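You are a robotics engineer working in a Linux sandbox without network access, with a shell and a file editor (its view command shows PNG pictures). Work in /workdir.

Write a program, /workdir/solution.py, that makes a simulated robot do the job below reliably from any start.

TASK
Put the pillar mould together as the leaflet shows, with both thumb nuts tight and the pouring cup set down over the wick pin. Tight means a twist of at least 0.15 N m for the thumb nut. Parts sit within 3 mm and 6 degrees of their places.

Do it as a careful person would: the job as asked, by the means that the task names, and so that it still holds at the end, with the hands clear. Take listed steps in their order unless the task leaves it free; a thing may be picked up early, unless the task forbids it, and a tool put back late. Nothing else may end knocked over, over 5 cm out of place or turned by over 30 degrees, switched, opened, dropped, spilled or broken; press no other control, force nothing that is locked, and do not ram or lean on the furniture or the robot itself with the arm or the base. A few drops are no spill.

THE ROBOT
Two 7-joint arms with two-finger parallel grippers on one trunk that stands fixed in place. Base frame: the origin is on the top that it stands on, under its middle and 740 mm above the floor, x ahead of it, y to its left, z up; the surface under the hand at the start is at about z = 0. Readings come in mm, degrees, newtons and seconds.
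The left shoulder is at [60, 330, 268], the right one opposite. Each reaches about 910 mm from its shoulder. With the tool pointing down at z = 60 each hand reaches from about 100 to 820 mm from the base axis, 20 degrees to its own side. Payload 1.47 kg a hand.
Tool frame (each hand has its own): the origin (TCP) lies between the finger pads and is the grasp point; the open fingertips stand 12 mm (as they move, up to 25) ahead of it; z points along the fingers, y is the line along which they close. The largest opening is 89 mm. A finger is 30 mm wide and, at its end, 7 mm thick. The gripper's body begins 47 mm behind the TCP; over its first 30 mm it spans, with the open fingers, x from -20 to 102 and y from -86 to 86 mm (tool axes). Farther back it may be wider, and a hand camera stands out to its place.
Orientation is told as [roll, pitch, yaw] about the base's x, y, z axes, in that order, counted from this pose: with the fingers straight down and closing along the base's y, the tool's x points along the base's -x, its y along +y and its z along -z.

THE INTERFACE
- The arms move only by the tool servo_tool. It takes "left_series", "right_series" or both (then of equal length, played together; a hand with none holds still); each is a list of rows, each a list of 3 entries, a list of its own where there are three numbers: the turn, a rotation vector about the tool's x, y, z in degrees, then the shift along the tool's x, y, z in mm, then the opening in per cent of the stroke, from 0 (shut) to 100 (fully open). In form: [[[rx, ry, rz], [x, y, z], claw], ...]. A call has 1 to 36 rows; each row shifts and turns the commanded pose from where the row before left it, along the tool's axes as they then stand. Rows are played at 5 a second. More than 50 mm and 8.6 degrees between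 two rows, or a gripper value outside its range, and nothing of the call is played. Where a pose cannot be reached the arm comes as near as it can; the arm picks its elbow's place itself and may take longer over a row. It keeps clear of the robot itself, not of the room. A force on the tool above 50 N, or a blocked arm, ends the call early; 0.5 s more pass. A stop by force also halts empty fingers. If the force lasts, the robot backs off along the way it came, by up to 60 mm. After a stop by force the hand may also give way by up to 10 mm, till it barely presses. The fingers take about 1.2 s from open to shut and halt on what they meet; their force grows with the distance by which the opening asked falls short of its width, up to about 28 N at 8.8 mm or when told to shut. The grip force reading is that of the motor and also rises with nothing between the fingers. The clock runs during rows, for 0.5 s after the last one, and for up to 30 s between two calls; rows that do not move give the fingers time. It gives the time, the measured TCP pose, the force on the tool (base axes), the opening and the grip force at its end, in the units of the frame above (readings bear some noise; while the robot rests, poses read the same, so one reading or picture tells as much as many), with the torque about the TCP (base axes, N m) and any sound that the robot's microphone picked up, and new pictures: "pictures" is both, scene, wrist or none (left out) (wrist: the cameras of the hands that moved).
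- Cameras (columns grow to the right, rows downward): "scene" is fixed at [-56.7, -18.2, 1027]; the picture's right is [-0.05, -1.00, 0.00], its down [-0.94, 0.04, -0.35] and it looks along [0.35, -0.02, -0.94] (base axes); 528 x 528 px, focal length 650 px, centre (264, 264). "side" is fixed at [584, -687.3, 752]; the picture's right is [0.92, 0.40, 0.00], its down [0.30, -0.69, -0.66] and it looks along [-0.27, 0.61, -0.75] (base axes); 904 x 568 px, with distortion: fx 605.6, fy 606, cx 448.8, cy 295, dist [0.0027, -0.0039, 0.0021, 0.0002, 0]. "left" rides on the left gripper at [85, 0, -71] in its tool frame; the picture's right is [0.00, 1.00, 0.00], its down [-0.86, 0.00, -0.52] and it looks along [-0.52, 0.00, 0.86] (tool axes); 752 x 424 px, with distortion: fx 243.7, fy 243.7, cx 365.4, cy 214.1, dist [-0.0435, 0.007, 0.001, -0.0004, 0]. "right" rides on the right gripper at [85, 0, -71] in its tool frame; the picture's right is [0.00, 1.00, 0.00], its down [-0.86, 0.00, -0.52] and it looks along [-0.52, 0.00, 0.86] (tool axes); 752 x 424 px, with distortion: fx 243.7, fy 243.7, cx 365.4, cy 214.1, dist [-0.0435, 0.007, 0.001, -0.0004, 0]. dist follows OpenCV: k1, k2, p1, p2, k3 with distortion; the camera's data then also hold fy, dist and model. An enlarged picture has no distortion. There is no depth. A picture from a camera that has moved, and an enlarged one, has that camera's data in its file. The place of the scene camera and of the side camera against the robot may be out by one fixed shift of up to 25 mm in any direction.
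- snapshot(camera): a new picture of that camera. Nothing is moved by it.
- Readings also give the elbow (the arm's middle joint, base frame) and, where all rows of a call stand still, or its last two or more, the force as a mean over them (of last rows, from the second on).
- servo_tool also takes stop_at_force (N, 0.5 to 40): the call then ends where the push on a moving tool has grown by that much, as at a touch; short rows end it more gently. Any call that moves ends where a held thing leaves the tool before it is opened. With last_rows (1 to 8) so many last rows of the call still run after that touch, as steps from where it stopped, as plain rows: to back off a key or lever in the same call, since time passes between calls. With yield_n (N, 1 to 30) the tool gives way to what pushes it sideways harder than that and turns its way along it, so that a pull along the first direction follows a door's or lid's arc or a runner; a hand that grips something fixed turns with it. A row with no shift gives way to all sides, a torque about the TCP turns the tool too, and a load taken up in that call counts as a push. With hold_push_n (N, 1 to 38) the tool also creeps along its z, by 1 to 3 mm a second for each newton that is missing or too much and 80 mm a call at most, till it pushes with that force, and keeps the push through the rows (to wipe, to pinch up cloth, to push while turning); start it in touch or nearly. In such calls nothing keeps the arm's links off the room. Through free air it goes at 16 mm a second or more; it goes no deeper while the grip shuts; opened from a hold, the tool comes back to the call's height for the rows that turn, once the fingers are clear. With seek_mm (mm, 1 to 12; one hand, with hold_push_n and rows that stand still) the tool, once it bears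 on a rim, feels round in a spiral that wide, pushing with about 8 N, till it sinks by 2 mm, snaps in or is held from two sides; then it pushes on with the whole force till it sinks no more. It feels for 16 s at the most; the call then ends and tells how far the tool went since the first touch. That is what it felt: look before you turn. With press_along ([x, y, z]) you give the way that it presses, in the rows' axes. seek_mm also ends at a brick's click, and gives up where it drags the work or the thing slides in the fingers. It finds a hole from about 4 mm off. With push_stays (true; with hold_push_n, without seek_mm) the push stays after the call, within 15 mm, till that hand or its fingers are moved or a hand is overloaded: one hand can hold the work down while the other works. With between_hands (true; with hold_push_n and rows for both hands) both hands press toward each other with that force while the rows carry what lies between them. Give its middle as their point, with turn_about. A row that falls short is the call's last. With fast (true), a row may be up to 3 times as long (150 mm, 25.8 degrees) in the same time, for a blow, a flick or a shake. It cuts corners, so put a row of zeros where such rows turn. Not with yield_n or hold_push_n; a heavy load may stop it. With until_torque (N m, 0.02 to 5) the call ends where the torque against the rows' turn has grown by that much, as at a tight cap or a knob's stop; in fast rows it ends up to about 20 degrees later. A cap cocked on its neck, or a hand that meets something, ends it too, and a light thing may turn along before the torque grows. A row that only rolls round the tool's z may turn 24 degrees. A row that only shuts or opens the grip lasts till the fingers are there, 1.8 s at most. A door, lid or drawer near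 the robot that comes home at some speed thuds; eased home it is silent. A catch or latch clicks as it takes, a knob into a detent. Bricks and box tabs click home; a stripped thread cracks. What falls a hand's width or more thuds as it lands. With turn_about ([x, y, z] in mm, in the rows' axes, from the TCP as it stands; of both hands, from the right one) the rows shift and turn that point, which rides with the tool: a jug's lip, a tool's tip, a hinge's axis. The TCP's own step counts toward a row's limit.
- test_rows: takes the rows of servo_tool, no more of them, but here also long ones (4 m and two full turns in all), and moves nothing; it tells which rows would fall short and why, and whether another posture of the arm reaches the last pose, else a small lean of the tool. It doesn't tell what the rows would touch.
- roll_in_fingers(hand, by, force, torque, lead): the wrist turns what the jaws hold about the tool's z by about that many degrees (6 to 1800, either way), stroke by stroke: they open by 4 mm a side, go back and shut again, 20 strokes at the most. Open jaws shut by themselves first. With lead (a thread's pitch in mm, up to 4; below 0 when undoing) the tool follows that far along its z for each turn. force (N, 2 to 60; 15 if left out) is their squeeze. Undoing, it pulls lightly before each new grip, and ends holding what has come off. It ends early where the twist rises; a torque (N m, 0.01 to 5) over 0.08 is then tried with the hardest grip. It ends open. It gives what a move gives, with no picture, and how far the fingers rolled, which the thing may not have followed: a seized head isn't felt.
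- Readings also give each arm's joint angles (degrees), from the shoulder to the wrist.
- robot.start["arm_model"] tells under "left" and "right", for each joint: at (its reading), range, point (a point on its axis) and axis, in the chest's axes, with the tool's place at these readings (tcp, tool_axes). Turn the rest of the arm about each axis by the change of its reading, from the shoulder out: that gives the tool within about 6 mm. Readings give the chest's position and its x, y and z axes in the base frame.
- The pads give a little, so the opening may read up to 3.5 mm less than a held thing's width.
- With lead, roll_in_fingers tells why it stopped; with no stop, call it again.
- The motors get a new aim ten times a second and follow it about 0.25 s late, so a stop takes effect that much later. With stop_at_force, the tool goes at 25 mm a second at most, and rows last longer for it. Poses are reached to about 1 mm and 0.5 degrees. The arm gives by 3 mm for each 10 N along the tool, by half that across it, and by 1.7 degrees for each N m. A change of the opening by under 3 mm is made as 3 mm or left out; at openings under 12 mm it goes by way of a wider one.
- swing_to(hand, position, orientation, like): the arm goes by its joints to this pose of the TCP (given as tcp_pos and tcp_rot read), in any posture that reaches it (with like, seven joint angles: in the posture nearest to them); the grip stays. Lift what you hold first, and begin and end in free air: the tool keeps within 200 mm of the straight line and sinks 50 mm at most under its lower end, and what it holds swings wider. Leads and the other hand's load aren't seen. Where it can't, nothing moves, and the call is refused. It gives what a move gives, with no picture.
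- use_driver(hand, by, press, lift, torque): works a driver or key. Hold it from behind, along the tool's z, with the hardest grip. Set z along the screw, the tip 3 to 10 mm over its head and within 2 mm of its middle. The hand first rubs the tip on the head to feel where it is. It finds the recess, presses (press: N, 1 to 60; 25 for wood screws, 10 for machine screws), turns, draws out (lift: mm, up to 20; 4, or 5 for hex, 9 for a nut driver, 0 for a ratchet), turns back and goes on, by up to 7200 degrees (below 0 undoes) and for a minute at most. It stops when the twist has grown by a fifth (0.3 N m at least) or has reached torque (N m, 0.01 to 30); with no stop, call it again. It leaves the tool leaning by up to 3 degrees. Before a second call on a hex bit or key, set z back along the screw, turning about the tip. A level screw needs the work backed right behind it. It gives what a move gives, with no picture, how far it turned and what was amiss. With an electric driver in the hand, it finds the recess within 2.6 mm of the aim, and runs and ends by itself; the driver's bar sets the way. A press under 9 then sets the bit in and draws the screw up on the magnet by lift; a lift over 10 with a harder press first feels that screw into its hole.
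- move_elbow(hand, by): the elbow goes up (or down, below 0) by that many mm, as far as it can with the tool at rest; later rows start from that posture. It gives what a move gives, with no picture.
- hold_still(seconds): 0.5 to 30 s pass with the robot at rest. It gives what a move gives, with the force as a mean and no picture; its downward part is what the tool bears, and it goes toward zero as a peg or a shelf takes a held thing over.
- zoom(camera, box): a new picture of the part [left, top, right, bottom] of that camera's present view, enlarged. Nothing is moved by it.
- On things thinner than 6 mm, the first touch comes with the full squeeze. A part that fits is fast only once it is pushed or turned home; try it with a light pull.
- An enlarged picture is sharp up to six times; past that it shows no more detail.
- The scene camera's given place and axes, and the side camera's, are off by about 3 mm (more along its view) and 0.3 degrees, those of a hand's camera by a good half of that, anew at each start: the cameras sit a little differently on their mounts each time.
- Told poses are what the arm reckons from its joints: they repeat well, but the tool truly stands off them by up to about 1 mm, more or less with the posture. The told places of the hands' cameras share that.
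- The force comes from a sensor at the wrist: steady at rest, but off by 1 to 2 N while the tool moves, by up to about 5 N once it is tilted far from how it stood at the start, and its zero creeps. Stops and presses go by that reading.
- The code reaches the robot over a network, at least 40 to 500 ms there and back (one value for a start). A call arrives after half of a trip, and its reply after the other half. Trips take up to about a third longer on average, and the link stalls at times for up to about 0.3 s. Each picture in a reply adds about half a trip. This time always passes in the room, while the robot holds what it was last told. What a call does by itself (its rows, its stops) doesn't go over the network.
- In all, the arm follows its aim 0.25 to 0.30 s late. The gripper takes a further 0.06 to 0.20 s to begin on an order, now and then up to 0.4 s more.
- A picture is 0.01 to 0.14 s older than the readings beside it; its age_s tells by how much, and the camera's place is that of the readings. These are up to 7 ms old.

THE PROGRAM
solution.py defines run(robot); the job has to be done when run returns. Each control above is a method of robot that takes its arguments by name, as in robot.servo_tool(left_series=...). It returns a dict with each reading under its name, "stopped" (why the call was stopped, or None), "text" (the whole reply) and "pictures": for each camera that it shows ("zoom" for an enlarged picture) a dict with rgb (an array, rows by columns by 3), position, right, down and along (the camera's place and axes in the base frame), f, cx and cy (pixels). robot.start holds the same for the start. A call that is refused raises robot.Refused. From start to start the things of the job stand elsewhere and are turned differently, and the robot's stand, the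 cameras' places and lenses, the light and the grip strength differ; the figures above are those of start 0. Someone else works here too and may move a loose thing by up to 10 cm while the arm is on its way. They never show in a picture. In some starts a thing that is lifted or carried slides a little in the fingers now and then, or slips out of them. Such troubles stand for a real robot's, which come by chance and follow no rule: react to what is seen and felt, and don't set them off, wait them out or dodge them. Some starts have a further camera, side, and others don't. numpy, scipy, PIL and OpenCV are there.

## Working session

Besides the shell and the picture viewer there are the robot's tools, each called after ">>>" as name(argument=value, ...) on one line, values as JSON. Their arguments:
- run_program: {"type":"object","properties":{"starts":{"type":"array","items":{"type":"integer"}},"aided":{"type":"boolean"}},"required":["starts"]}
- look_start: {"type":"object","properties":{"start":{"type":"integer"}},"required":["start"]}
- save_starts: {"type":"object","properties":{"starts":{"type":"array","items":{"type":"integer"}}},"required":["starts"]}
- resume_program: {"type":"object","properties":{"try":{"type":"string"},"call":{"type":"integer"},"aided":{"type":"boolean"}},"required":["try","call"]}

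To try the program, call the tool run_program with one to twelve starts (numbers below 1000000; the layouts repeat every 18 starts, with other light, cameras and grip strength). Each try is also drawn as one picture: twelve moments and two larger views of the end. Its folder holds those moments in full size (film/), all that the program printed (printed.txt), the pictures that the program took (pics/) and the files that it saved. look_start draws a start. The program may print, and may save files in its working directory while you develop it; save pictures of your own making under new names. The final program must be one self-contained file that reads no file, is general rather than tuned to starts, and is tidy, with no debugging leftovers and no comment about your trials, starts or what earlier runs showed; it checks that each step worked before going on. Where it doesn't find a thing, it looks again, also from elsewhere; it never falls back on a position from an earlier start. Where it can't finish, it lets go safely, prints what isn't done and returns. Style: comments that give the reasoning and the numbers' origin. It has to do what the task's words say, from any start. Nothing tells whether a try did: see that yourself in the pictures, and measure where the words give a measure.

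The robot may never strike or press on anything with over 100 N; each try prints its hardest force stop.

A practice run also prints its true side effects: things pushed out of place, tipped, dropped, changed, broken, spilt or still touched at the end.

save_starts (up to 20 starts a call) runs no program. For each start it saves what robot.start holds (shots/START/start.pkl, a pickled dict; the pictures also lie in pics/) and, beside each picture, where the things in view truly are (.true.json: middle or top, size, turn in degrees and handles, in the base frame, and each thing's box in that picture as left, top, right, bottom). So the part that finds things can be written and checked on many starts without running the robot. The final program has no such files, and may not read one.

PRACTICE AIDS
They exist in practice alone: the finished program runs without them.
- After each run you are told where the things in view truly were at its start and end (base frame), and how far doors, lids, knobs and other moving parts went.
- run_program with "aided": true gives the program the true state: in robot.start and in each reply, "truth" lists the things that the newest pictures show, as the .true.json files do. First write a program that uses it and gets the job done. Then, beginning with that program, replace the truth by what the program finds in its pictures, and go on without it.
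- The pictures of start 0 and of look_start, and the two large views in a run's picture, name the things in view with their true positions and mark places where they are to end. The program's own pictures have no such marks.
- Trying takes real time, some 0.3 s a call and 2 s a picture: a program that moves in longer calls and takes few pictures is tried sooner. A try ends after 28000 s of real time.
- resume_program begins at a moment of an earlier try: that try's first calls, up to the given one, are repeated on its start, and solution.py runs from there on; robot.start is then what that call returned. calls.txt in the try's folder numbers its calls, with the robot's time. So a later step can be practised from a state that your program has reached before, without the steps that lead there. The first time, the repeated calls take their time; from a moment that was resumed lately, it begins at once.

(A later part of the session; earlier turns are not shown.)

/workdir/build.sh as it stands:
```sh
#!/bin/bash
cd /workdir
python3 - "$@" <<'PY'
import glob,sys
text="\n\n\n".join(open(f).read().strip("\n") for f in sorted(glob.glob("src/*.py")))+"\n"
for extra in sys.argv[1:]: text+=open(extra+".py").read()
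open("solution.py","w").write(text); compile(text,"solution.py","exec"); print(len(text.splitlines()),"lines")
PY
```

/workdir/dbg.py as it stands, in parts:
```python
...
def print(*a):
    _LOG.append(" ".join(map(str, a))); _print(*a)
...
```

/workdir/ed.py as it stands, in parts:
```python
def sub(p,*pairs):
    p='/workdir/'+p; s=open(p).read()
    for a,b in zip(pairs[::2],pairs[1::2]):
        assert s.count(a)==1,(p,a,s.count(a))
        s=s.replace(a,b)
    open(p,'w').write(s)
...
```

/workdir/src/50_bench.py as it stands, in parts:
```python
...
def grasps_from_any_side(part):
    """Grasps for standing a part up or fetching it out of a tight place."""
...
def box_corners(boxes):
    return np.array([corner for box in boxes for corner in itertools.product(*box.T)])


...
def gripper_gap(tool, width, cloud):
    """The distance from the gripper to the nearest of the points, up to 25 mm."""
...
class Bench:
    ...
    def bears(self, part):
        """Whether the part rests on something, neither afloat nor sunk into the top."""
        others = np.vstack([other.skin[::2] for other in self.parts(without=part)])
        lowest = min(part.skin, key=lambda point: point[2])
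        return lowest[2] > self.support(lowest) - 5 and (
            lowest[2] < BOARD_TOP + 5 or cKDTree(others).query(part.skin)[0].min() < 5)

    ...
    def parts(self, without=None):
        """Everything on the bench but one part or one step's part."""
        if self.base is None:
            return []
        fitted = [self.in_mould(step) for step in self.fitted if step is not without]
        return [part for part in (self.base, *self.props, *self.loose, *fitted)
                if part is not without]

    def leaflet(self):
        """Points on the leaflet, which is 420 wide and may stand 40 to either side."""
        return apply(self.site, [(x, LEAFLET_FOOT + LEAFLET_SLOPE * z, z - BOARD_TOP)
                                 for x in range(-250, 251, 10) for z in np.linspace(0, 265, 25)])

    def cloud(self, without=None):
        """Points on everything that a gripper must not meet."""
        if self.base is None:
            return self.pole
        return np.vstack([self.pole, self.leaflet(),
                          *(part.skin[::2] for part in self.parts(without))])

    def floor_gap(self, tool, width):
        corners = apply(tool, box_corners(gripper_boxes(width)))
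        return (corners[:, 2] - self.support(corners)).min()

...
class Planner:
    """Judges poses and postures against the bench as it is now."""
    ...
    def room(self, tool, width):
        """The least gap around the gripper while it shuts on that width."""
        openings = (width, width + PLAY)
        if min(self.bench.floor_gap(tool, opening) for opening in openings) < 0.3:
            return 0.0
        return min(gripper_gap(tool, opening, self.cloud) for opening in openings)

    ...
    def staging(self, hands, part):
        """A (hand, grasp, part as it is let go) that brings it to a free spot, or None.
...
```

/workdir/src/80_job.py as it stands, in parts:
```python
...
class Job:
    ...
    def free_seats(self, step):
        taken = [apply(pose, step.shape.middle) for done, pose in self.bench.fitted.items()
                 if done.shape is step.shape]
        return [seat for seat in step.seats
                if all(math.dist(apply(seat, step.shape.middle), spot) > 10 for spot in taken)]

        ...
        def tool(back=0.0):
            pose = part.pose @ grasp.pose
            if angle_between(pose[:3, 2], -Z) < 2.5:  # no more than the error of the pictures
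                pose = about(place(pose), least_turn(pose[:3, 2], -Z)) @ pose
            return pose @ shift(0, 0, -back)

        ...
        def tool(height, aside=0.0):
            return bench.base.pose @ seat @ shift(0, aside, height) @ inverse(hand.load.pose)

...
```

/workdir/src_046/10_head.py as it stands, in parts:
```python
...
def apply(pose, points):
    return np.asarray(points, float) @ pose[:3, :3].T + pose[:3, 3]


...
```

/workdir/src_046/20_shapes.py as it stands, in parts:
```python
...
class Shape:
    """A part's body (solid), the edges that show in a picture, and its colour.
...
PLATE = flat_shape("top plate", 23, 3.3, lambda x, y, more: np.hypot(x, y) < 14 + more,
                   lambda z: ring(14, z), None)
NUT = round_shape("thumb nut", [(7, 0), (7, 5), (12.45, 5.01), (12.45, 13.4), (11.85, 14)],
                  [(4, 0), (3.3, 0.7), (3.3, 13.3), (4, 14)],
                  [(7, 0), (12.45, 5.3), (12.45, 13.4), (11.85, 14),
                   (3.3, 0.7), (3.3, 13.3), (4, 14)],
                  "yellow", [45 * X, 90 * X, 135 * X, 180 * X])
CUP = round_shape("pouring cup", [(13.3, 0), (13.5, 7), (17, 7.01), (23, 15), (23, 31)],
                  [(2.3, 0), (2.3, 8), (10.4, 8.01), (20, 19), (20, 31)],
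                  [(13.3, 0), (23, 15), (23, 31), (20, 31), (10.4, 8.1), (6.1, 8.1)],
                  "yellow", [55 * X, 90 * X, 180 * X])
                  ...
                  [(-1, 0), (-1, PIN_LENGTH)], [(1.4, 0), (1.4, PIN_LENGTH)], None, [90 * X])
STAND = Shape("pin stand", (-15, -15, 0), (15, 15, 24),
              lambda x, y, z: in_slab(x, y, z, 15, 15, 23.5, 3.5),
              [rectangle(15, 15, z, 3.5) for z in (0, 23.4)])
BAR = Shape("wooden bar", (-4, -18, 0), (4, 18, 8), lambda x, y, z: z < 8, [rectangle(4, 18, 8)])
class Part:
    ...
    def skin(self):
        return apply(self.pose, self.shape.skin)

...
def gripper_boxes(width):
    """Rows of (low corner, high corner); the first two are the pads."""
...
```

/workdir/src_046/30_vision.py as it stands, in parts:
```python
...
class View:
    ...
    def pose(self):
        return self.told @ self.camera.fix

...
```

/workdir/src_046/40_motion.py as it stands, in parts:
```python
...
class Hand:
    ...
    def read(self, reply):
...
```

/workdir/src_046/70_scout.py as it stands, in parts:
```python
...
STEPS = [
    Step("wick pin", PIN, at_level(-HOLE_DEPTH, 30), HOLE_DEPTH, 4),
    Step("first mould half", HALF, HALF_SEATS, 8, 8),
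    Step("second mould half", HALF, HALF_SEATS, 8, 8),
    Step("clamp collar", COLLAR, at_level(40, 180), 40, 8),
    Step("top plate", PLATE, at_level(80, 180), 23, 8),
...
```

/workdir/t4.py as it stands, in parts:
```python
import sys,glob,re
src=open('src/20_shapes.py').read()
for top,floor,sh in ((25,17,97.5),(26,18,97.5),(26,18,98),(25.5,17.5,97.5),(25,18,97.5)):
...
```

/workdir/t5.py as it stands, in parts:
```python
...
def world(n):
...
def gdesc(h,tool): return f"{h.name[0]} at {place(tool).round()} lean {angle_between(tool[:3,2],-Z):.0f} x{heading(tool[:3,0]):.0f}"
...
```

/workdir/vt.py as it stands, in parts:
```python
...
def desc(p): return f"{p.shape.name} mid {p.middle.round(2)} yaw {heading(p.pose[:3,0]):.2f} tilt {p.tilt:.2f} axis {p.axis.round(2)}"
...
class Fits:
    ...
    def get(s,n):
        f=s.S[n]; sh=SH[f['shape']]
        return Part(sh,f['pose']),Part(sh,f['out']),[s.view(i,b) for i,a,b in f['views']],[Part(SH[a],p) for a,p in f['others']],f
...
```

```bash
cd /workdir && for s in 47 48 49 50 52 53 54 55; do echo "== $s"; ./L 47_$s | tail -22 | grep -E "sight_load|feel<insert|inspect<" | cut -c1-140 | tail -4; done; ./L 47_53 | grep -B5 -A1 "no posture" | cut -c1-170 | head -20
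```

```text
== 47
   fit56 sight_load<sight top plate (312.79,30.20,176.88) yaw -89.64 tilt 0.16 share 0.91 moved (-0.1,0.1,-0.1) (-0.1,0.0,-0.0)
   fit58 sight_load<sight top plate (313.52,29.61,143.58) yaw -89.60 tilt 0.18 share 0.92 moved (0.0,0.0,-0.0) (-0.0,0.0,-0.0)
#267 t386 feel<insert R (313.8,29.6,126.6) (0.0,-0.1,-89.6) F(-0.9,-1.6,4.2) Tz-0.03 w46.1 stop=8
   fit61 inspect<fit_part top plate (313.84,29.96,111.56) yaw -89.60 tilt 0.13 share 0.84 moved (0.4,0.3,0.6) (-0.1,0.1,0.2)
== 48
   fit50 sight_load<sight top plate (363.29,81.61,177.52) yaw -89.99 tilt 0.16 share 0.90 moved (0.4,0.1,-0.2) (-0.2,0.1,0.0)
   fit52 sight_load<sight top plate (362.62,80.80,143.00) yaw -89.95 tilt 0.19 share 0.89 moved (-0.0,0.0,0.0) (-0.0,-0.0,-0.0)
#225 t308 feel<insert R (363.1,78.8,126.6) (-0.1,0.2,-89.9) F(-1.6,-0.9,6.0) Tz-0.03 w46.1 stop=8
   fit55 inspect<fit_part top plate (363.19,79.63,111.39) yaw -89.95 tilt 0.07 share 0.82 moved (0.3,0.2,0.4) (-0.0,0.1,-0.2)
== 49
   fit52 sight_load<sight top plate (363.70,-120.51,176.58) yaw 89.67 tilt 0.39 share 0.95 moved (-0.5,0.1,0.7) (-0.0,-0.5,-0.1)
   fit54 sight_load<sight top plate (363.65,-120.43,142.78) yaw 89.64 tilt 0.07 share 0.94 moved (-0.0,0.0,0.0) (0.0,-0.0,0.0)
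#224 t310 feel<insert R (363.6,-118.8,127.1) (0.2,0.1,-90.4) F(-1.5,-1.6,6.4) Tz0.0 w46.1 stop=8
   fit57 inspect<fit_part top plate (363.41,-118.92,111.40) yaw 89.68 tilt 0.08 share 0.89 moved (0.2,0.7,0.4) (-0.0,0.0,-0.1)
== 50
   fit60 sight_load<sight top plate (313.96,78.68,177.67) yaw 90.03 tilt 0.34 share 0.86 moved (0.4,0.1,-0.2) (0.1,0.3,-0.1)
   fit62 sight_load<sight top plate (312.92,80.48,143.15) yaw 90.08 tilt 0.23 share 0.89 moved (0.0,0.0,0.0) (0.0,0.0,-0.0)
#263 t448 feel<insert R (313.2,80.6,126.5) (0.2,-0.1,-90.0) F(-1.0,0.0,4.7) Tz-0.04 w46.0 stop=8
   fit65 inspect<fit_part top plate (313.01,80.91,111.33) yaw 90.04 tilt 0.08 share 0.79 moved (-0.0,0.4,0.3) (-0.1,-0.0,-0.1)
== 52
   fit51 sight_load<sight top plate (313.08,-19.05,177.81) yaw 90.13 tilt 0.36 share 0.85 moved (0.1,-0.1,0.0) (-0.1,0.2,0.1)
   fit53 sight_load<sight top plate (313.42,-20.11,143.12) yaw 90.17 tilt 0.41 share 0.87 moved (0.0,0.0,-0.0) (-0.0,0.1,-0.0)
#225 t334 feel<insert R (313.6,-20.2,126.4) (0.1,0.0,-89.8) F(-2.1,0.1,6.1) Tz-0.07 w46.1 stop=8
   fit56 inspect<fit_part top plate (313.53,-19.89,111.28) yaw 90.10 tilt 0.12 share 0.80 moved (0.6,0.1,0.3) (-0.1,0.0,-0.0)
== 53
   fit83 sight_load<sight top plate (313.56,-69.18,176.76) yaw -90.16 tilt 0.12 share 0.85 moved (0.1,0.0,0.5) (-0.0,-0.2,0.0)
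   fit85 sight_load<sight top plate (312.99,-70.08,143.36) yaw -90.12 tilt 0.15 share 0.87 moved (0.0,0.0,-0.0) (0.0,-0.0,-0.0)
#323 t438 feel<insert R (313.0,-69.6,127.1) (0.0,-0.3,-90.1) F(-0.5,-0.6,1.5) Tz0.0 w46.0 stop=8 TOUCH
   fit88 inspect<fit_part top plate (312.93,-70.09,111.22) yaw -90.08 tilt 0.29 share 0.84 moved (0.3,0.7,0.2) (-0.2,-0.2,-0.1)
== 54
   fit50 sight_load<sight top plate (363.96,-69.62,176.87) yaw 89.93 tilt 0.04 share 0.87 moved (-0.3,-0.0,0.6) (0.3,-0.2,-0.0)
   fit52 sight_load<sight top plate (363.14,-69.55,142.72) yaw 89.94 tilt 0.02 share 0.89 moved (-0.1,0.0,0.0) (0.1,0.0,-0.0)
#224 t358 feel<insert R (363.5,-69.6,126.4) (0.1,-0.2,89.9) F(-1.8,-1.1,6.3) Tz0.02 w46.0 stop=8
   fit55 inspect<fit_part top plate (363.46,-69.71,111.19) yaw 89.90 tilt 0.13 share 0.83 moved (0.2,0.3,0.2) (0.1,-0.1,-0.1)
== 55
   fit56 sight_load<sight top plate (362.87,31.00,177.29) yaw 90.21 tilt 0.54 share 0.79 moved (0.5,-0.2,-0.4) (-0.1,0.6,0.1)
   fit58 sight_load<sight top plate (362.75,29.67,142.74) yaw 89.68 tilt 0.17 share 0.79 moved (0.0,-0.0,0.0) (-0.0,-0.0,0.0)
#246 t336 feel<insert R (363.6,29.7,126.0) (0.1,-0.2,-89.8) F(-1.5,-1.4,6.2) Tz-0.04 w46.0 stop=8
   fit61 inspect<fit_part top plate (363.48,30.02,111.13) yaw 90.21 tilt 0.29 share 0.70 moved (0.3,-0.0,0.1) (0.0,-0.3,0.2)
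#167 t228 feel<release L (296.0,-70.5,138.0) (0.4,-0.1,-0.4) F(-0.2,0.1,-0.3) Tz0.0 w60.0 stop=8
#168 t229 move<rise L (295.6,-70.3,192.0) (0.3,-0.1,-0.4) F(-0.2,0.0,-0.3) Tz0.0 w60.0
   fit46 sight_base<inspect mould base (313.08,-69.92,69.50) yaw -89.80 tilt 0.00 share 0.97 moved (0.2,-0.1,0.0) (0.0,-0.0,0.0)
   fit47 inspect<fit_part mould half (301.46,-69.88,67.09) yaw 89.71 tilt 0.12 share 0.98 moved (-0.4,0.1,0.1) (-0.0,-0.1,-0.5)
   fit48 review<confirm mould half (266.10,267.98,49.53) yaw 75.43 tilt 0.08 share 0.99 moved (-0.1,0.2,0.1) (-0.0,-0.1,-0.1)
Setback while trying to fit the second mould half: the left arm has no posture for a pose.
   fit49 review<confirm mould half (266.13,267.74,49.57) yaw 75.53 tilt 0.08 share 0.98 moved (0.0,-0.2,0.0) (0.1,-0.1,0.1)
Setback while trying to fit the second mould half: the left arm has no posture for a pose.
   STAGING mould half (266.13,267.74,49.57) yaw 75.53 tilt 0.08 -> right w22 c0.0 mould half (212.59,64.17,49.00) yaw -45.00 tilt 0.00 cpu 2
```

```bash
cd /workdir && ./D '{"top plate":2, "clamp collar":3}' 0 5
```

```text
2727 lines
```

>>> run_program(starts=[43,56,57,58], aided=true)

```text
start 43: the program ran to its end; ended at 603 s after 463 calls; force stops 0; side effects: none; picture: runs/048_start43/film.png
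truly, at the start (base frame, mm): wick pin middle [413.0, 80.0, 75.0], turned -90.0 degrees; mould half middle [221.0, -116.0, 49.0], turned -45.0 degrees; mould half middle [230.0, 19.0, 49.0], turned -17.0 degrees; clamp collar middle [298.0, -290.0, 21.0], turned -90.0 degrees; top plate middle [403.0, -290.0, 21.0], turned -90.0 degrees; pouring cup middle [368.0, 150.0, 25.0], turned -46.0 degrees; thumb nut middle [506.0, -34.0, 16.0], turned 52.0 degrees; thumb nut middle [410.0, -403.0, 16.0], turned 47.0 degrees; mould base middle [363.0, -70.0, 70.0], turned -90.0 degrees; pillar mould leaflet middle [640.0, -70.0, 133.0], turned -90.0 degrees; grey work board middle [373.0, -70.0, 17.0], turned -90.0 degrees
truly, at the end (base frame, mm): wick pin middle [364.0, -69.0, 75.0], turned -120.0 degrees; mould half middle [352.0, -70.0, 67.0], turned 90.0 degrees; mould half middle [374.0, -70.0, 67.0], turned -90.0 degrees; clamp collar middle [363.0, -70.0, 71.0], turned -89.0 degrees; top plate middle [363.0, -70.0, 111.0], turned -90.0 degrees; pouring cup middle [368.0, 150.0, 25.0], turned -46.0 degrees; thumb nut middle [506.0, -34.0, 16.0], turned 52.0 degrees; thumb nut middle [410.0, -403.0, 16.0], turned 47.0 degrees
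DROP clamp collar at [ 301. -308.  204.]
Setback while trying to fit the clamp collar: the clamp collar has slipped out of the fingers.
DROP clamp collar at [ 327. -174.  204.]
Setback while trying to fit the clamp collar: the clamp collar has slipped out of the fingers.
DROP clamp collar at [ 316. -187.  205.]
Setback while trying to fit the clamp collar: the clamp collar has slipped out of the fingers.
DROP top plate at [ 392. -230.  204.]
Setback while trying to fit the top plate: the top plate has slipped out of the fingers.
DROP top plate at [265.  92. 204.]
Setback while trying to fit the top plate: the top plate has slipped out of the fingers.
The mould is put together, both nuts are tight and the cup is on.
cpu 46 pictures 144 calls 463

start 56: the program ran to its end; ended at 977 s after 588 calls; force stops 0; side effects: none; picture: runs/048_start56/film.png
truly, at the start (base frame, mm): wick pin middle [363.0, 230.0, 75.0], turned -90.0 degrees; mould half middle [252.0, 414.0, 49.0], turned -14.0 degrees; mould half middle [207.0, 122.0, 49.0], turned -76.0 degrees; clamp collar middle [248.0, -140.0, 21.0], turned -90.0 degrees; top plate middle [353.0, -140.0, 21.0], turned -90.0 degrees; pouring cup middle [384.0, 308.0, 25.0], turned -46.0 degrees; thumb nut middle [422.0, 8.0, 16.0], turned 140.0 degrees; thumb nut middle [355.0, -238.0, 16.0], turned -66.0 degrees; pillar mould leaflet middle [590.0, 80.0, 133.0], turned -90.0 degrees; mould base middle [313.0, 80.0, 70.0], turned -90.0 degrees; grey work board middle [323.0, 80.0, 17.0], turned -90.0 degrees
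truly, at the end (base frame, mm): wick pin middle [313.0, 80.0, 75.0], turned -121.0 degrees; mould half middle [325.0, 80.0, 67.0], turned -90.0 degrees; mould half middle [302.0, 80.0, 67.0], turned 90.0 degrees; clamp collar middle [313.0, 80.0, 71.0], turned 90.0 degrees; top plate middle [313.0, 81.0, 111.0], turned 90.0 degrees; pouring cup middle [384.0, 308.0, 25.0], turned -46.0 degrees; thumb nut middle [422.0, 8.0, 16.0], turned 140.0 degrees; thumb nut middle [355.0, -238.0, 16.0], turned -66.0 degrees
DROP clamp collar at [ 265. -108.  204.]
Setback while trying to fit the clamp collar: the clamp collar has slipped out of the fingers.
DROP clamp collar at [271. -59. 210.]
Setback while trying to fit the clamp collar: the clamp collar has slipped out of the fingers.
DROP clamp collar at [278. -45. 209.]
Setback while trying to fit the clamp collar: the clamp collar has slipped out of the fingers.
DROP top plate at [338. -54. 204.]
Setback while trying to fit the top plate: the top plate has slipped out of the fingers.
DROP top plate at [335. -48. 211.]
Setback while trying to fit the top plate: the top plate has slipped out of the fingers.
The mould is put together, both nuts are tight and the cup is on.
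cpu 113 pictures 181 calls 588

start 57: the program ran to its end; ended at 822 s after 540 calls; force stops 0; side effects: none; picture: runs/048_start57/film.png
truly, at the start (base frame, mm): wick pin middle [413.0, 230.0, 75.0], turned -90.0 degrees; mould half middle [259.0, 242.0, 49.0], turned 48.0 degrees; mould half middle [250.0, 321.0, 49.0], turned -33.0 degrees; clamp collar middle [298.0, -140.0, 21.0], turned -90.0 degrees; top plate middle [403.0, -140.0, 21.0], turned -90.0 degrees; pouring cup middle [330.0, 325.0, 25.0], turned -125.0 degrees; thumb nut middle [499.0, -26.0, 16.0], turned 151.0 degrees; thumb nut middle [531.0, -190.0, 16.0], turned -22.0 degrees; mould base middle [363.0, 80.0, 70.0], turned -90.0 degrees; grey work board middle [373.0, 80.0, 17.0], turned -90.0 degrees; pillar mould leaflet middle [644.0, 102.0, 133.0], turned -91.0 degrees
truly, at the end (base frame, mm): wick pin middle [365.0, 81.0, 75.0], turned -120.0 degrees; mould half middle [374.0, 80.0, 67.0], turned -90.0 degrees; mould half middle [352.0, 80.0, 67.0], turned 90.0 degrees; clamp collar middle [364.0, 80.0, 71.0], turned -90.0 degrees; top plate middle [363.0, 81.0, 111.0], turned 90.0 degrees; pouring cup middle [330.0, 325.0, 25.0], turned -125.0 degrees; thumb nut middle [499.0, -26.0, 16.0], turned 152.0 degrees; thumb nut middle [531.0, -190.0, 16.0], turned -22.0 degrees
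Setback while trying to fit the first mould half: the mould half has slipped out of the fingers.
DROP clamp collar at [ 306. -139.  204.]
Setback while trying to fit the clamp collar: the clamp collar has slipped out of the fingers.
DROP clamp collar at [324. -39. 205.]
Setback while trying to fit the clamp collar: the clamp collar has slipped out of the fingers.
DROP clamp collar at [336. -23. 209.]
Setback while trying to fit the clamp collar: the clamp collar has slipped out of the fingers.
DROP top plate at [395. -90. 204.]
Setback while trying to fit the top plate: the top plate has slipped out of the fingers.
DROP top plate at [349. -82. 204.]
Setback while trying to fit the top plate: the top plate has slipped out of the fingers.
The mould is put together, both nuts are tight and the cup is on.
cpu 63 pictures 162 calls 540

start 58: the program ran to its end; ended at 989 s after 638 calls; force stops 0; side effects: none; picture: runs/048_start58/film.png
truly, at the start (base frame, mm): wick pin middle [413.0, 230.0, 75.0], turned -90.0 degrees; mould half middle [239.0, -8.0, 49.0], turned 100.0 degrees; mould half middle [159.0, 262.0, 11.0], turned 56.0 degrees; clamp collar middle [298.0, -140.0, 21.0], turned -90.0 degrees; top plate middle [403.0, -140.0, 21.0], turned -90.0 degrees; pouring cup middle [401.0, 361.0, 25.0], turned 139.0 degrees; thumb nut middle [452.0, 187.0, 16.0], turned 151.0 degrees; thumb nut middle [460.0, -192.0, 16.0], turned -136.0 degrees; pillar mould leaflet middle [646.0, 83.0, 133.0], turned -92.0 degrees; mould base middle [363.0, 80.0, 70.0], turned -90.0 degrees; grey work board middle [373.0, 80.0, 17.0], turned -90.0 degrees
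truly, at the end (base frame, mm): wick pin middle [362.0, 81.0, 75.0], turned -90.0 degrees; mould half middle [374.0, 80.0, 67.0], turned -90.0 degrees; mould half middle [352.0, 80.0, 67.0], turned 90.0 degrees; clamp collar middle [363.0, 80.0, 71.0], turned -90.0 degrees; top plate middle [364.0, 80.0, 111.0], turned 90.0 degrees; pouring cup middle [401.0, 361.0, 25.0], turned 139.0 degrees; thumb nut middle [452.0, 187.0, 16.0], turned 151.0 degrees; thumb nut middle [460.0, -192.0, 16.0], turned -135.0 degrees
Setback while trying to fit the second mould half: the right arm finds no way to a pose.
DROP clamp collar at [ 313. -114.  204.]
Setback while trying to fit the clamp collar: the clamp collar has slipped out of the fingers.
DROP clamp collar at [ 306. -128.  208.]
Setback while trying to fit the clamp collar: the clamp collar has slipped out of the fingers.
Setback while trying to fit the clamp collar: the clamp collar has slipped out of the fingers.
DROP top plate at [388. -58. 204.]
Setback while trying to fit the top plate: the top plate has slipped out of the fingers.
DROP top plate at [457. -17. 204.]
Setback while trying to fit the top plate: the top plate has slipped out of the fingers.
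Setback while trying to fit the top plate: the top plate has slipped out of the fingers.
Setback while trying to fit the top plate: the top plate has slipped out of the fingers.
The mould is put together, both nuts are tight and the cup is on.
cpu 58 pictures 185 calls 635
```

```bash
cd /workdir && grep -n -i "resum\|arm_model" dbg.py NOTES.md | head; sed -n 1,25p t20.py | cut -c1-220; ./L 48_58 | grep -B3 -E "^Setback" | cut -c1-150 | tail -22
```

```text
exec(open('/workdir/t5.py').read().split("if __name__")[0])
job=world(4)
for p in [(363,80,60),(313,-120,60),(158,262,11),(100,0,10),(540,-253,10),(520,100,10),(60,150,10),(-82,-2,10),(700,400,0)]:
  for h in job.hands:
    t=time.process_time(); V=job.rig.viewpoints(h,np.array(p,float))
    print(p,h.name[0],' '.join(f"{heading(v[:3,0]):.0f}"+"+"*round(math.dist(place(v)[:2],p[:2])/60) for v in V),f"{time.process_time()-t:.1f}s")
#344 t542 set_opening<read L (301.8,-136.4,183.8) (-0.1,-0.1,91.3) F(-0.1,0.1,0.7) Tz0.01 w65.7
Setback while trying to fit the clamp collar: the clamp collar has slipped out of the fingers.
--
DROP top plate at [388. -58. 204.]
#422 t650 fit_part<work R (387.3,-57.4,204.2) (-29.4,4.6,-92.8) F(0.5,-0.7,-0.2) Tz-0.03 w0.0 ['heard: thud']
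#423 t652 set_opening<read R (387.3,-57.4,204.2) (-29.4,4.6,-92.8) F(0.3,-0.6,-0.2) Tz-0.03 w55.9
Setback while trying to fit the top plate: the top plate has slipped out of the fingers.
--
DROP top plate at [457. -17. 204.]
#483 t758 fit_part<work R (457.6,-17.3,204.9) (-26.5,6.3,-93.6) F(0.2,-1.0,-0.8) Tz-0.05 w0.0
#484 t760 set_opening<read R (457.6,-17.3,204.8) (-26.5,6.3,-93.6) F(0.2,-0.6,-0.7) Tz-0.03 w55.5
Setback while trying to fit the top plate: the top plate has slipped out of the fingers.
--
#518 t808 feel<pick L (451.4,-9.7,63.6) (0.0,0.0,79.8) F(0.4,0.2,0.5) Tz0.0 w46.0 stop=15
#519 t810 move<rise L (451.8,-9.1,192.1) (0.0,0.1,79.8) F(0.7,0.1,0.5) Tz0.0 w16.3 STOP  the held thing left the tool; the commanded pose is now the
#520 t812 set_opening<read L (451.8,-9.1,192.2) (0.0,0.1,79.8) F(0.6,0.0,0.8) Tz0.0 w55.5
Setback while trying to fit the top plate: the top plate has slipped out of the fingers.
--
#554 t860 set_opening<pick R (440.3,-37.1,33.3) (0.0,-0.2,79.7) F(0.7,-0.4,-0.7) Tz0.01 w46.0
#555 t862 feel<pick R (440.1,-37.5,63.9) (0.0,-0.2,79.7) F(0.6,-0.5,-0.7) Tz0.01 w40.3 stop=15
#556 t864 set_opening<read R (440.1,-37.5,62.8) (0.0,-0.2,79.7) F(0.3,-0.6,-0.5) Tz0.01 w56.2
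Setback while trying to fit the top plate: the top plate has slipped out of the fingers.
```

```bash
cd /workdir && sed -n 1,40p t5.py | cut -c1-200
```

```text
from vt import *
class Fake:
    def __init__(s,n): s.start=dev.start(n)
def world(n):
    job=Job(Fake(n)); b=job.bench; T=dev.truth(n)
    for t in T:
        if t['name']=='mould base': b.set_base(Part(BASE,shift(*t['centre'][:2],9)@turn(Z,t['yaw']))); b.props=[Part(STAND,b.site@shift(-150,50,0))]
    seen=[]
    for t in T:
        sh=SH.get(t['name'])
        if sh is None or sh is BASE: continue
        p=resting(sh,turn(Z,t['yaw']+(180 if sh is HALF and 0 else 0))@turn(X,t['tilt']),t['centre'],t['foot_top_z'][0] if t['tilt']!=55 else 0)
        b.loose.append(p)
    return job
def gdesc(h,tool): return f"{h.name[0]} at {place(tool).round()} lean {angle_between(tool[:3,2],-Z):.0f} x{heading(tool[:3,0]):.0f}"
if __name__=='__main__':
  for n in map(int,sys.argv[1:]):
    job=world(n); b=job.bench; print('start',n,place(b.base.pose))
    for step in STEPS:
        t=time.process_time()
        for k in range(4):
            parts=[p for p in b.loose if p.shape is step.shape]
            c,h,g,seat,p=job.plan(step,parts)
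            if h: break
            p=min(parts,key=lambda p:p.tilt); plan=Planner(b,p).staging(job.hands,p)
            if not plan: print('   NO STAGING',desc(p)); break
            h2,g2,goal=plan; pose=goal.pose
            print(f"   stage {desc(p)}: w{g2.width} c{g2.cost:.1f} {gdesc(h2,p.pose@g2.pose)} -> {gdesc(h2,pose@g2.pose)} tilt {Part(p.shape,pose).tilt:.0f} cpu {time.process_time()-t:.1f}")
            p.pose=settled(goal).pose
        if not h: print('   FAIL',step.name); b.loose.remove(p); b.fitted[step]=job.free_seats(step)[0]; continue
        if c>12 or time.process_time()-t>3: print(f"  {step.name} cost {c:.1f} gc {g.cost} {gdesc(h,p.pose@g.pose)} -> {gdesc(h,b.base.pose@seat@g.pose)} cpu {time.process_time()-t:.1f}")
        b.loose.remove(p); b.fitted[step]=seat if step.shape is not NUT else shift(0,0,-6.5)@seat
```

```bash
cd /workdir && cat > t24.py <<'EOF'
exec(open('/workdir/t5.py').read().split("if __name__")[0])
F=Fits('46_43'); g,p,views,others,f=F.get(186)
for o in others: print(desc(o))
job=world(7); b=job.bench
b.loose=[o for o in others if o.shape in (CUP,NUT,PLATE)]+[p]; b.props=[o for o in others if o.shape in (STAND,BAR)]
for s in STEPS[:3]: b.fitted[s]=job.free_seats(s)[0]
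print(desc(p))
for k in range(6):
    plan=Planner(b,p).staging(job.hands,p)
    if not plan: print('none'); break
    h,g,goal=plan; tool=p.pose@g.pose
    print(g.width,g.cost,g.tip,gdesc(h,tool),Planner(b,p).room(tool,g.width)); h.shunned.append(tool)
EOF
python3 t24.py
```

```text
mould base mid [363.03 -70.15  69.5 ] yaw -89.99 tilt 0.01 axis [-0. -0.  1.]
pin stand mid [412.5   80.65  21.  ] yaw -0.05 tilt 0.00 axis [ 0. -0.  1.]
wooden bar mid [ 297.39 -331.78   13.  ] yaw -89.92 tilt 0.00 axis [0. 0. 1.]
wooden bar mid [ 297.28 -247.78   13.  ] yaw -89.92 tilt 0.00 axis [0. 0. 1.]
wooden bar mid [ 402.86 -247.57   13.  ] yaw 89.99 tilt 0.00 axis [ 0. -0.  1.]
wooden bar mid [ 402.83 -331.57   13.  ] yaw 89.99 tilt 0.00 axis [ 0. -0.  1.]
pouring cup mid [366.89 151.09  25.06] yaw -0.00 tilt 0.05 axis [-0.  0.  1.]
thumb nut mid [505.45 -35.46  20.14] yaw -0.05 tilt 0.06 axis [-0. -0.  1.]
thumb nut mid [ 408.8  -389.12   30.86] yaw -16.65 tilt 179.93 axis [-0. -0. -1.]
top plate mid [ 402.84 -289.67   21.61] yaw 90.02 tilt 0.10 axis [ 0. -0.  1.]
wick pin mid [363.03 -70.15  74.5 ] yaw -29.99 tilt 0.01 axis [-0. -0.  1.]
mould half mid [351.78 -70.15  67.  ] yaw 90.01 tilt 0.01 axis [-0. -0.  1.]
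mould half mid [374.28 -70.15  67.  ] yaw -89.99 tilt 0.01 axis [-0. -0.  1.]
clamp collar mid [410.85  68.88  25.84] yaw 145.35 tilt 27.56 axis [-0.26 -0.38  0.89]
5.4 2.0684201003538245 [ -0.13 -25.3    3.52] l at [412.  82.  58.] lean 31 x-42 3.2277042754555487
5.4 2.0684201003538245 [ -0.13 -25.3    3.52] r at [412.  82.  58.] lean 31 x138 3.2277042754555487
5.4 2.0684201003538245 [ -0.13 -25.3    3.52] l at [412.  82.  58.] lean 31 x138 3.2277042754555487
5.4 2.0684201003538245 [ -0.13 -25.3    3.52] r at [412.  82.  58.] lean 31 x-42 3.2277042754555487
5.4 1.937292772325315 [  0.  -25.3   3.5] l at [417.  78.  59.] lean 28 x-35 1.2718525100568396
5.4 1.937292772325315 [  0.  -25.3   3.5] r at [417.  78.  59.] lean 28 x-35 1.2718525100568396
```

```bash
cd /workdir && cat >> t24.py <<'EOF'
for h in job.hands: h.shunned.clear()
h,g,goal=Planner(b,p).staging(job.hands,p); tool=p.pose@g.pose
print(tool.round(2)); B=gripper_boxes(15.4)[:2]
for bx in B: c=apply(tool,box_corners([bx])); print(c[np.argsort(c[:,2])][:4].round(1))
st=b.props[0]; print(st.skin.min(0),st.skin.max(0), len(st.skin), gripper_gap(tool,15.4,st.skin))
for gg in sorted([x for x in grasps_from_any_side(p) if x.width==42.4],key=lambda x:x.cost)[:8]: print(gg.tip,gg.cost,Planner(b,p).room(p.pose@gg.pose,gg.width), b.floor_gap(p.pose@gg.pose,52.4))
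EOF
python3 t24.py | tail -23
```

```text
5.4 1.937292772325315 [  0.  -25.3   3.5] l at [417.  78.  59.] lean 28 x-35 1.2718525100568396
5.4 1.937292772325315 [  0.  -25.3   3.5] r at [417.  78.  59.] lean 28 x-35 1.2718525100568396
[[  0.73  -0.5    0.47 412.24]
 [ -0.65  -0.73   0.22  82.02]
 [  0.23  -0.46  -0.86  58.29]
 [  0.     0.     0.     1.  ]]
[[405.6  86.5  26.6]
 [409.2  91.6  29.9]
 [427.4  67.1  33.6]
 [431.   72.2  36.8]]
[[416.9 102.8  37. ]
 [420.4 107.9  40.2]
 [438.7  83.4  43.9]
 [442.2  88.5  47.2]]
[397.7   65.84   9.2 ] [427.31  95.46  30.83] 1008 0.0
[46.8  1.5  1.4] 0.005133723601330424 0.0 14.578559396502982
[46.8  1.5  1.4] 0.005133723601330424 0.0 14.578559396502982
[-46.8   1.5   1.4] 0.005133723601330424 0.5768631667194057 14.709791013134186
[-46.8   1.5   1.4] 0.005133723601330424 0.5768631667194057 14.709791013134186
[46.8   0.78  1.1 ] 0.09996782508578002 0.0 11.991085174427905
[46.8   0.78  1.1 ] 0.09996782508578002 0.0 11.991085174427905
[-46.8    0.78   1.1 ] 0.09996782508578002 0.0 12.12231679105911
[-46.8    0.78   1.1 ] 0.09996782508578002 0.5768631667193489 12.12231679105911
```

```bash
cd /workdir && grep -n "skin\[::" src/*.py | cut -c1-150; (time python3 t5.py $(seq 0 17) > o1.txt) 2>&1 | grep real; cat > e.py <<'EOF'
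from ed import *
sub('src/50_bench.py',
'''        return np.vstack([self.pole, self.leaflet(),
                          *(part.skin[::2] for part in self.parts(without))])
''',
'''        return np.vstack([self.pole, self.leaflet(), *(part.skin for part in self.parts(without))])
''',
'''others = np.vstack([other.skin[::2] for other in self.parts(without=part)])''',
'''others = np.vstack([other.skin for other in self.parts(without=part)])''')
sub('src/20_shapes.py','''Shape("pin stand", (-15, -15, 0), (15, 15, 24),''','''Shape("pin stand", (-15, -15, 0), (15, 15, 23.5),''')
EOF
python3 e.py; (time python3 t5.py $(seq 0 17) > o2.txt) 2>&1 | grep real; diff <(sed 's/cpu.*//' o1.txt) <(sed 's/cpu.*//' o2.txt) | cut -c1-170 | head -60
```

```text
src/30_vision.py:566:        if len(kept) < count and all(cKDTree(other.skin).query(guess.skin[::7])[0].mean() > 1.5
src/50_bench.py:91:    skin = part.shape.skin[::3]
src/50_bench.py:238:        others = np.vstack([other.skin[::2] for other in self.parts(without=part)])
src/50_bench.py:267:                          *(part.skin[::2] for part in self.parts(without))])
src/50_bench.py:339:        skin = part.skin[::25]
src/50_bench.py:424:            return (np.minimum(self.tree.query(skin[::10] + way)[0], 70).mean()
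src/70_scout.py:82:        views = self.rig.look_round(hand, self.bench.base.skin[::20], 8)
src/70_scout.py:95:        view = hand.look_at(bench.base.skin[::20], 8)
src/70_scout.py:324:        skin = load.at(hand.pose).skin[::10]
real	1m28.920s
real	1m45.762s
19a20
>   second mould half cost 5.8 gc 0.0 l at [479. 139.  89.] lean 0 x-45 -> l at [380.  30. 107.] lean 0 x-180 
```

```bash
cd /workdir && python3 t24.py 2>&1 | sed -n 14,24p | cut -c1-150
```

```text
clamp collar mid [410.85  68.88  25.84] yaw 145.35 tilt 27.56 axis [-0.26 -0.38  0.89]
none
Traceback (most recent call last):
  File "/workdir/t24.py", line 14, in <module>
    h,g,goal=Planner(b,p).staging(job.hands,p); tool=p.pose@g.pose
    ^^^^^^^^
TypeError: cannot unpack non-iterable NoneType object
```

```bash
cd /workdir && ./build.sh dbg
```

```text
2689 lines
```

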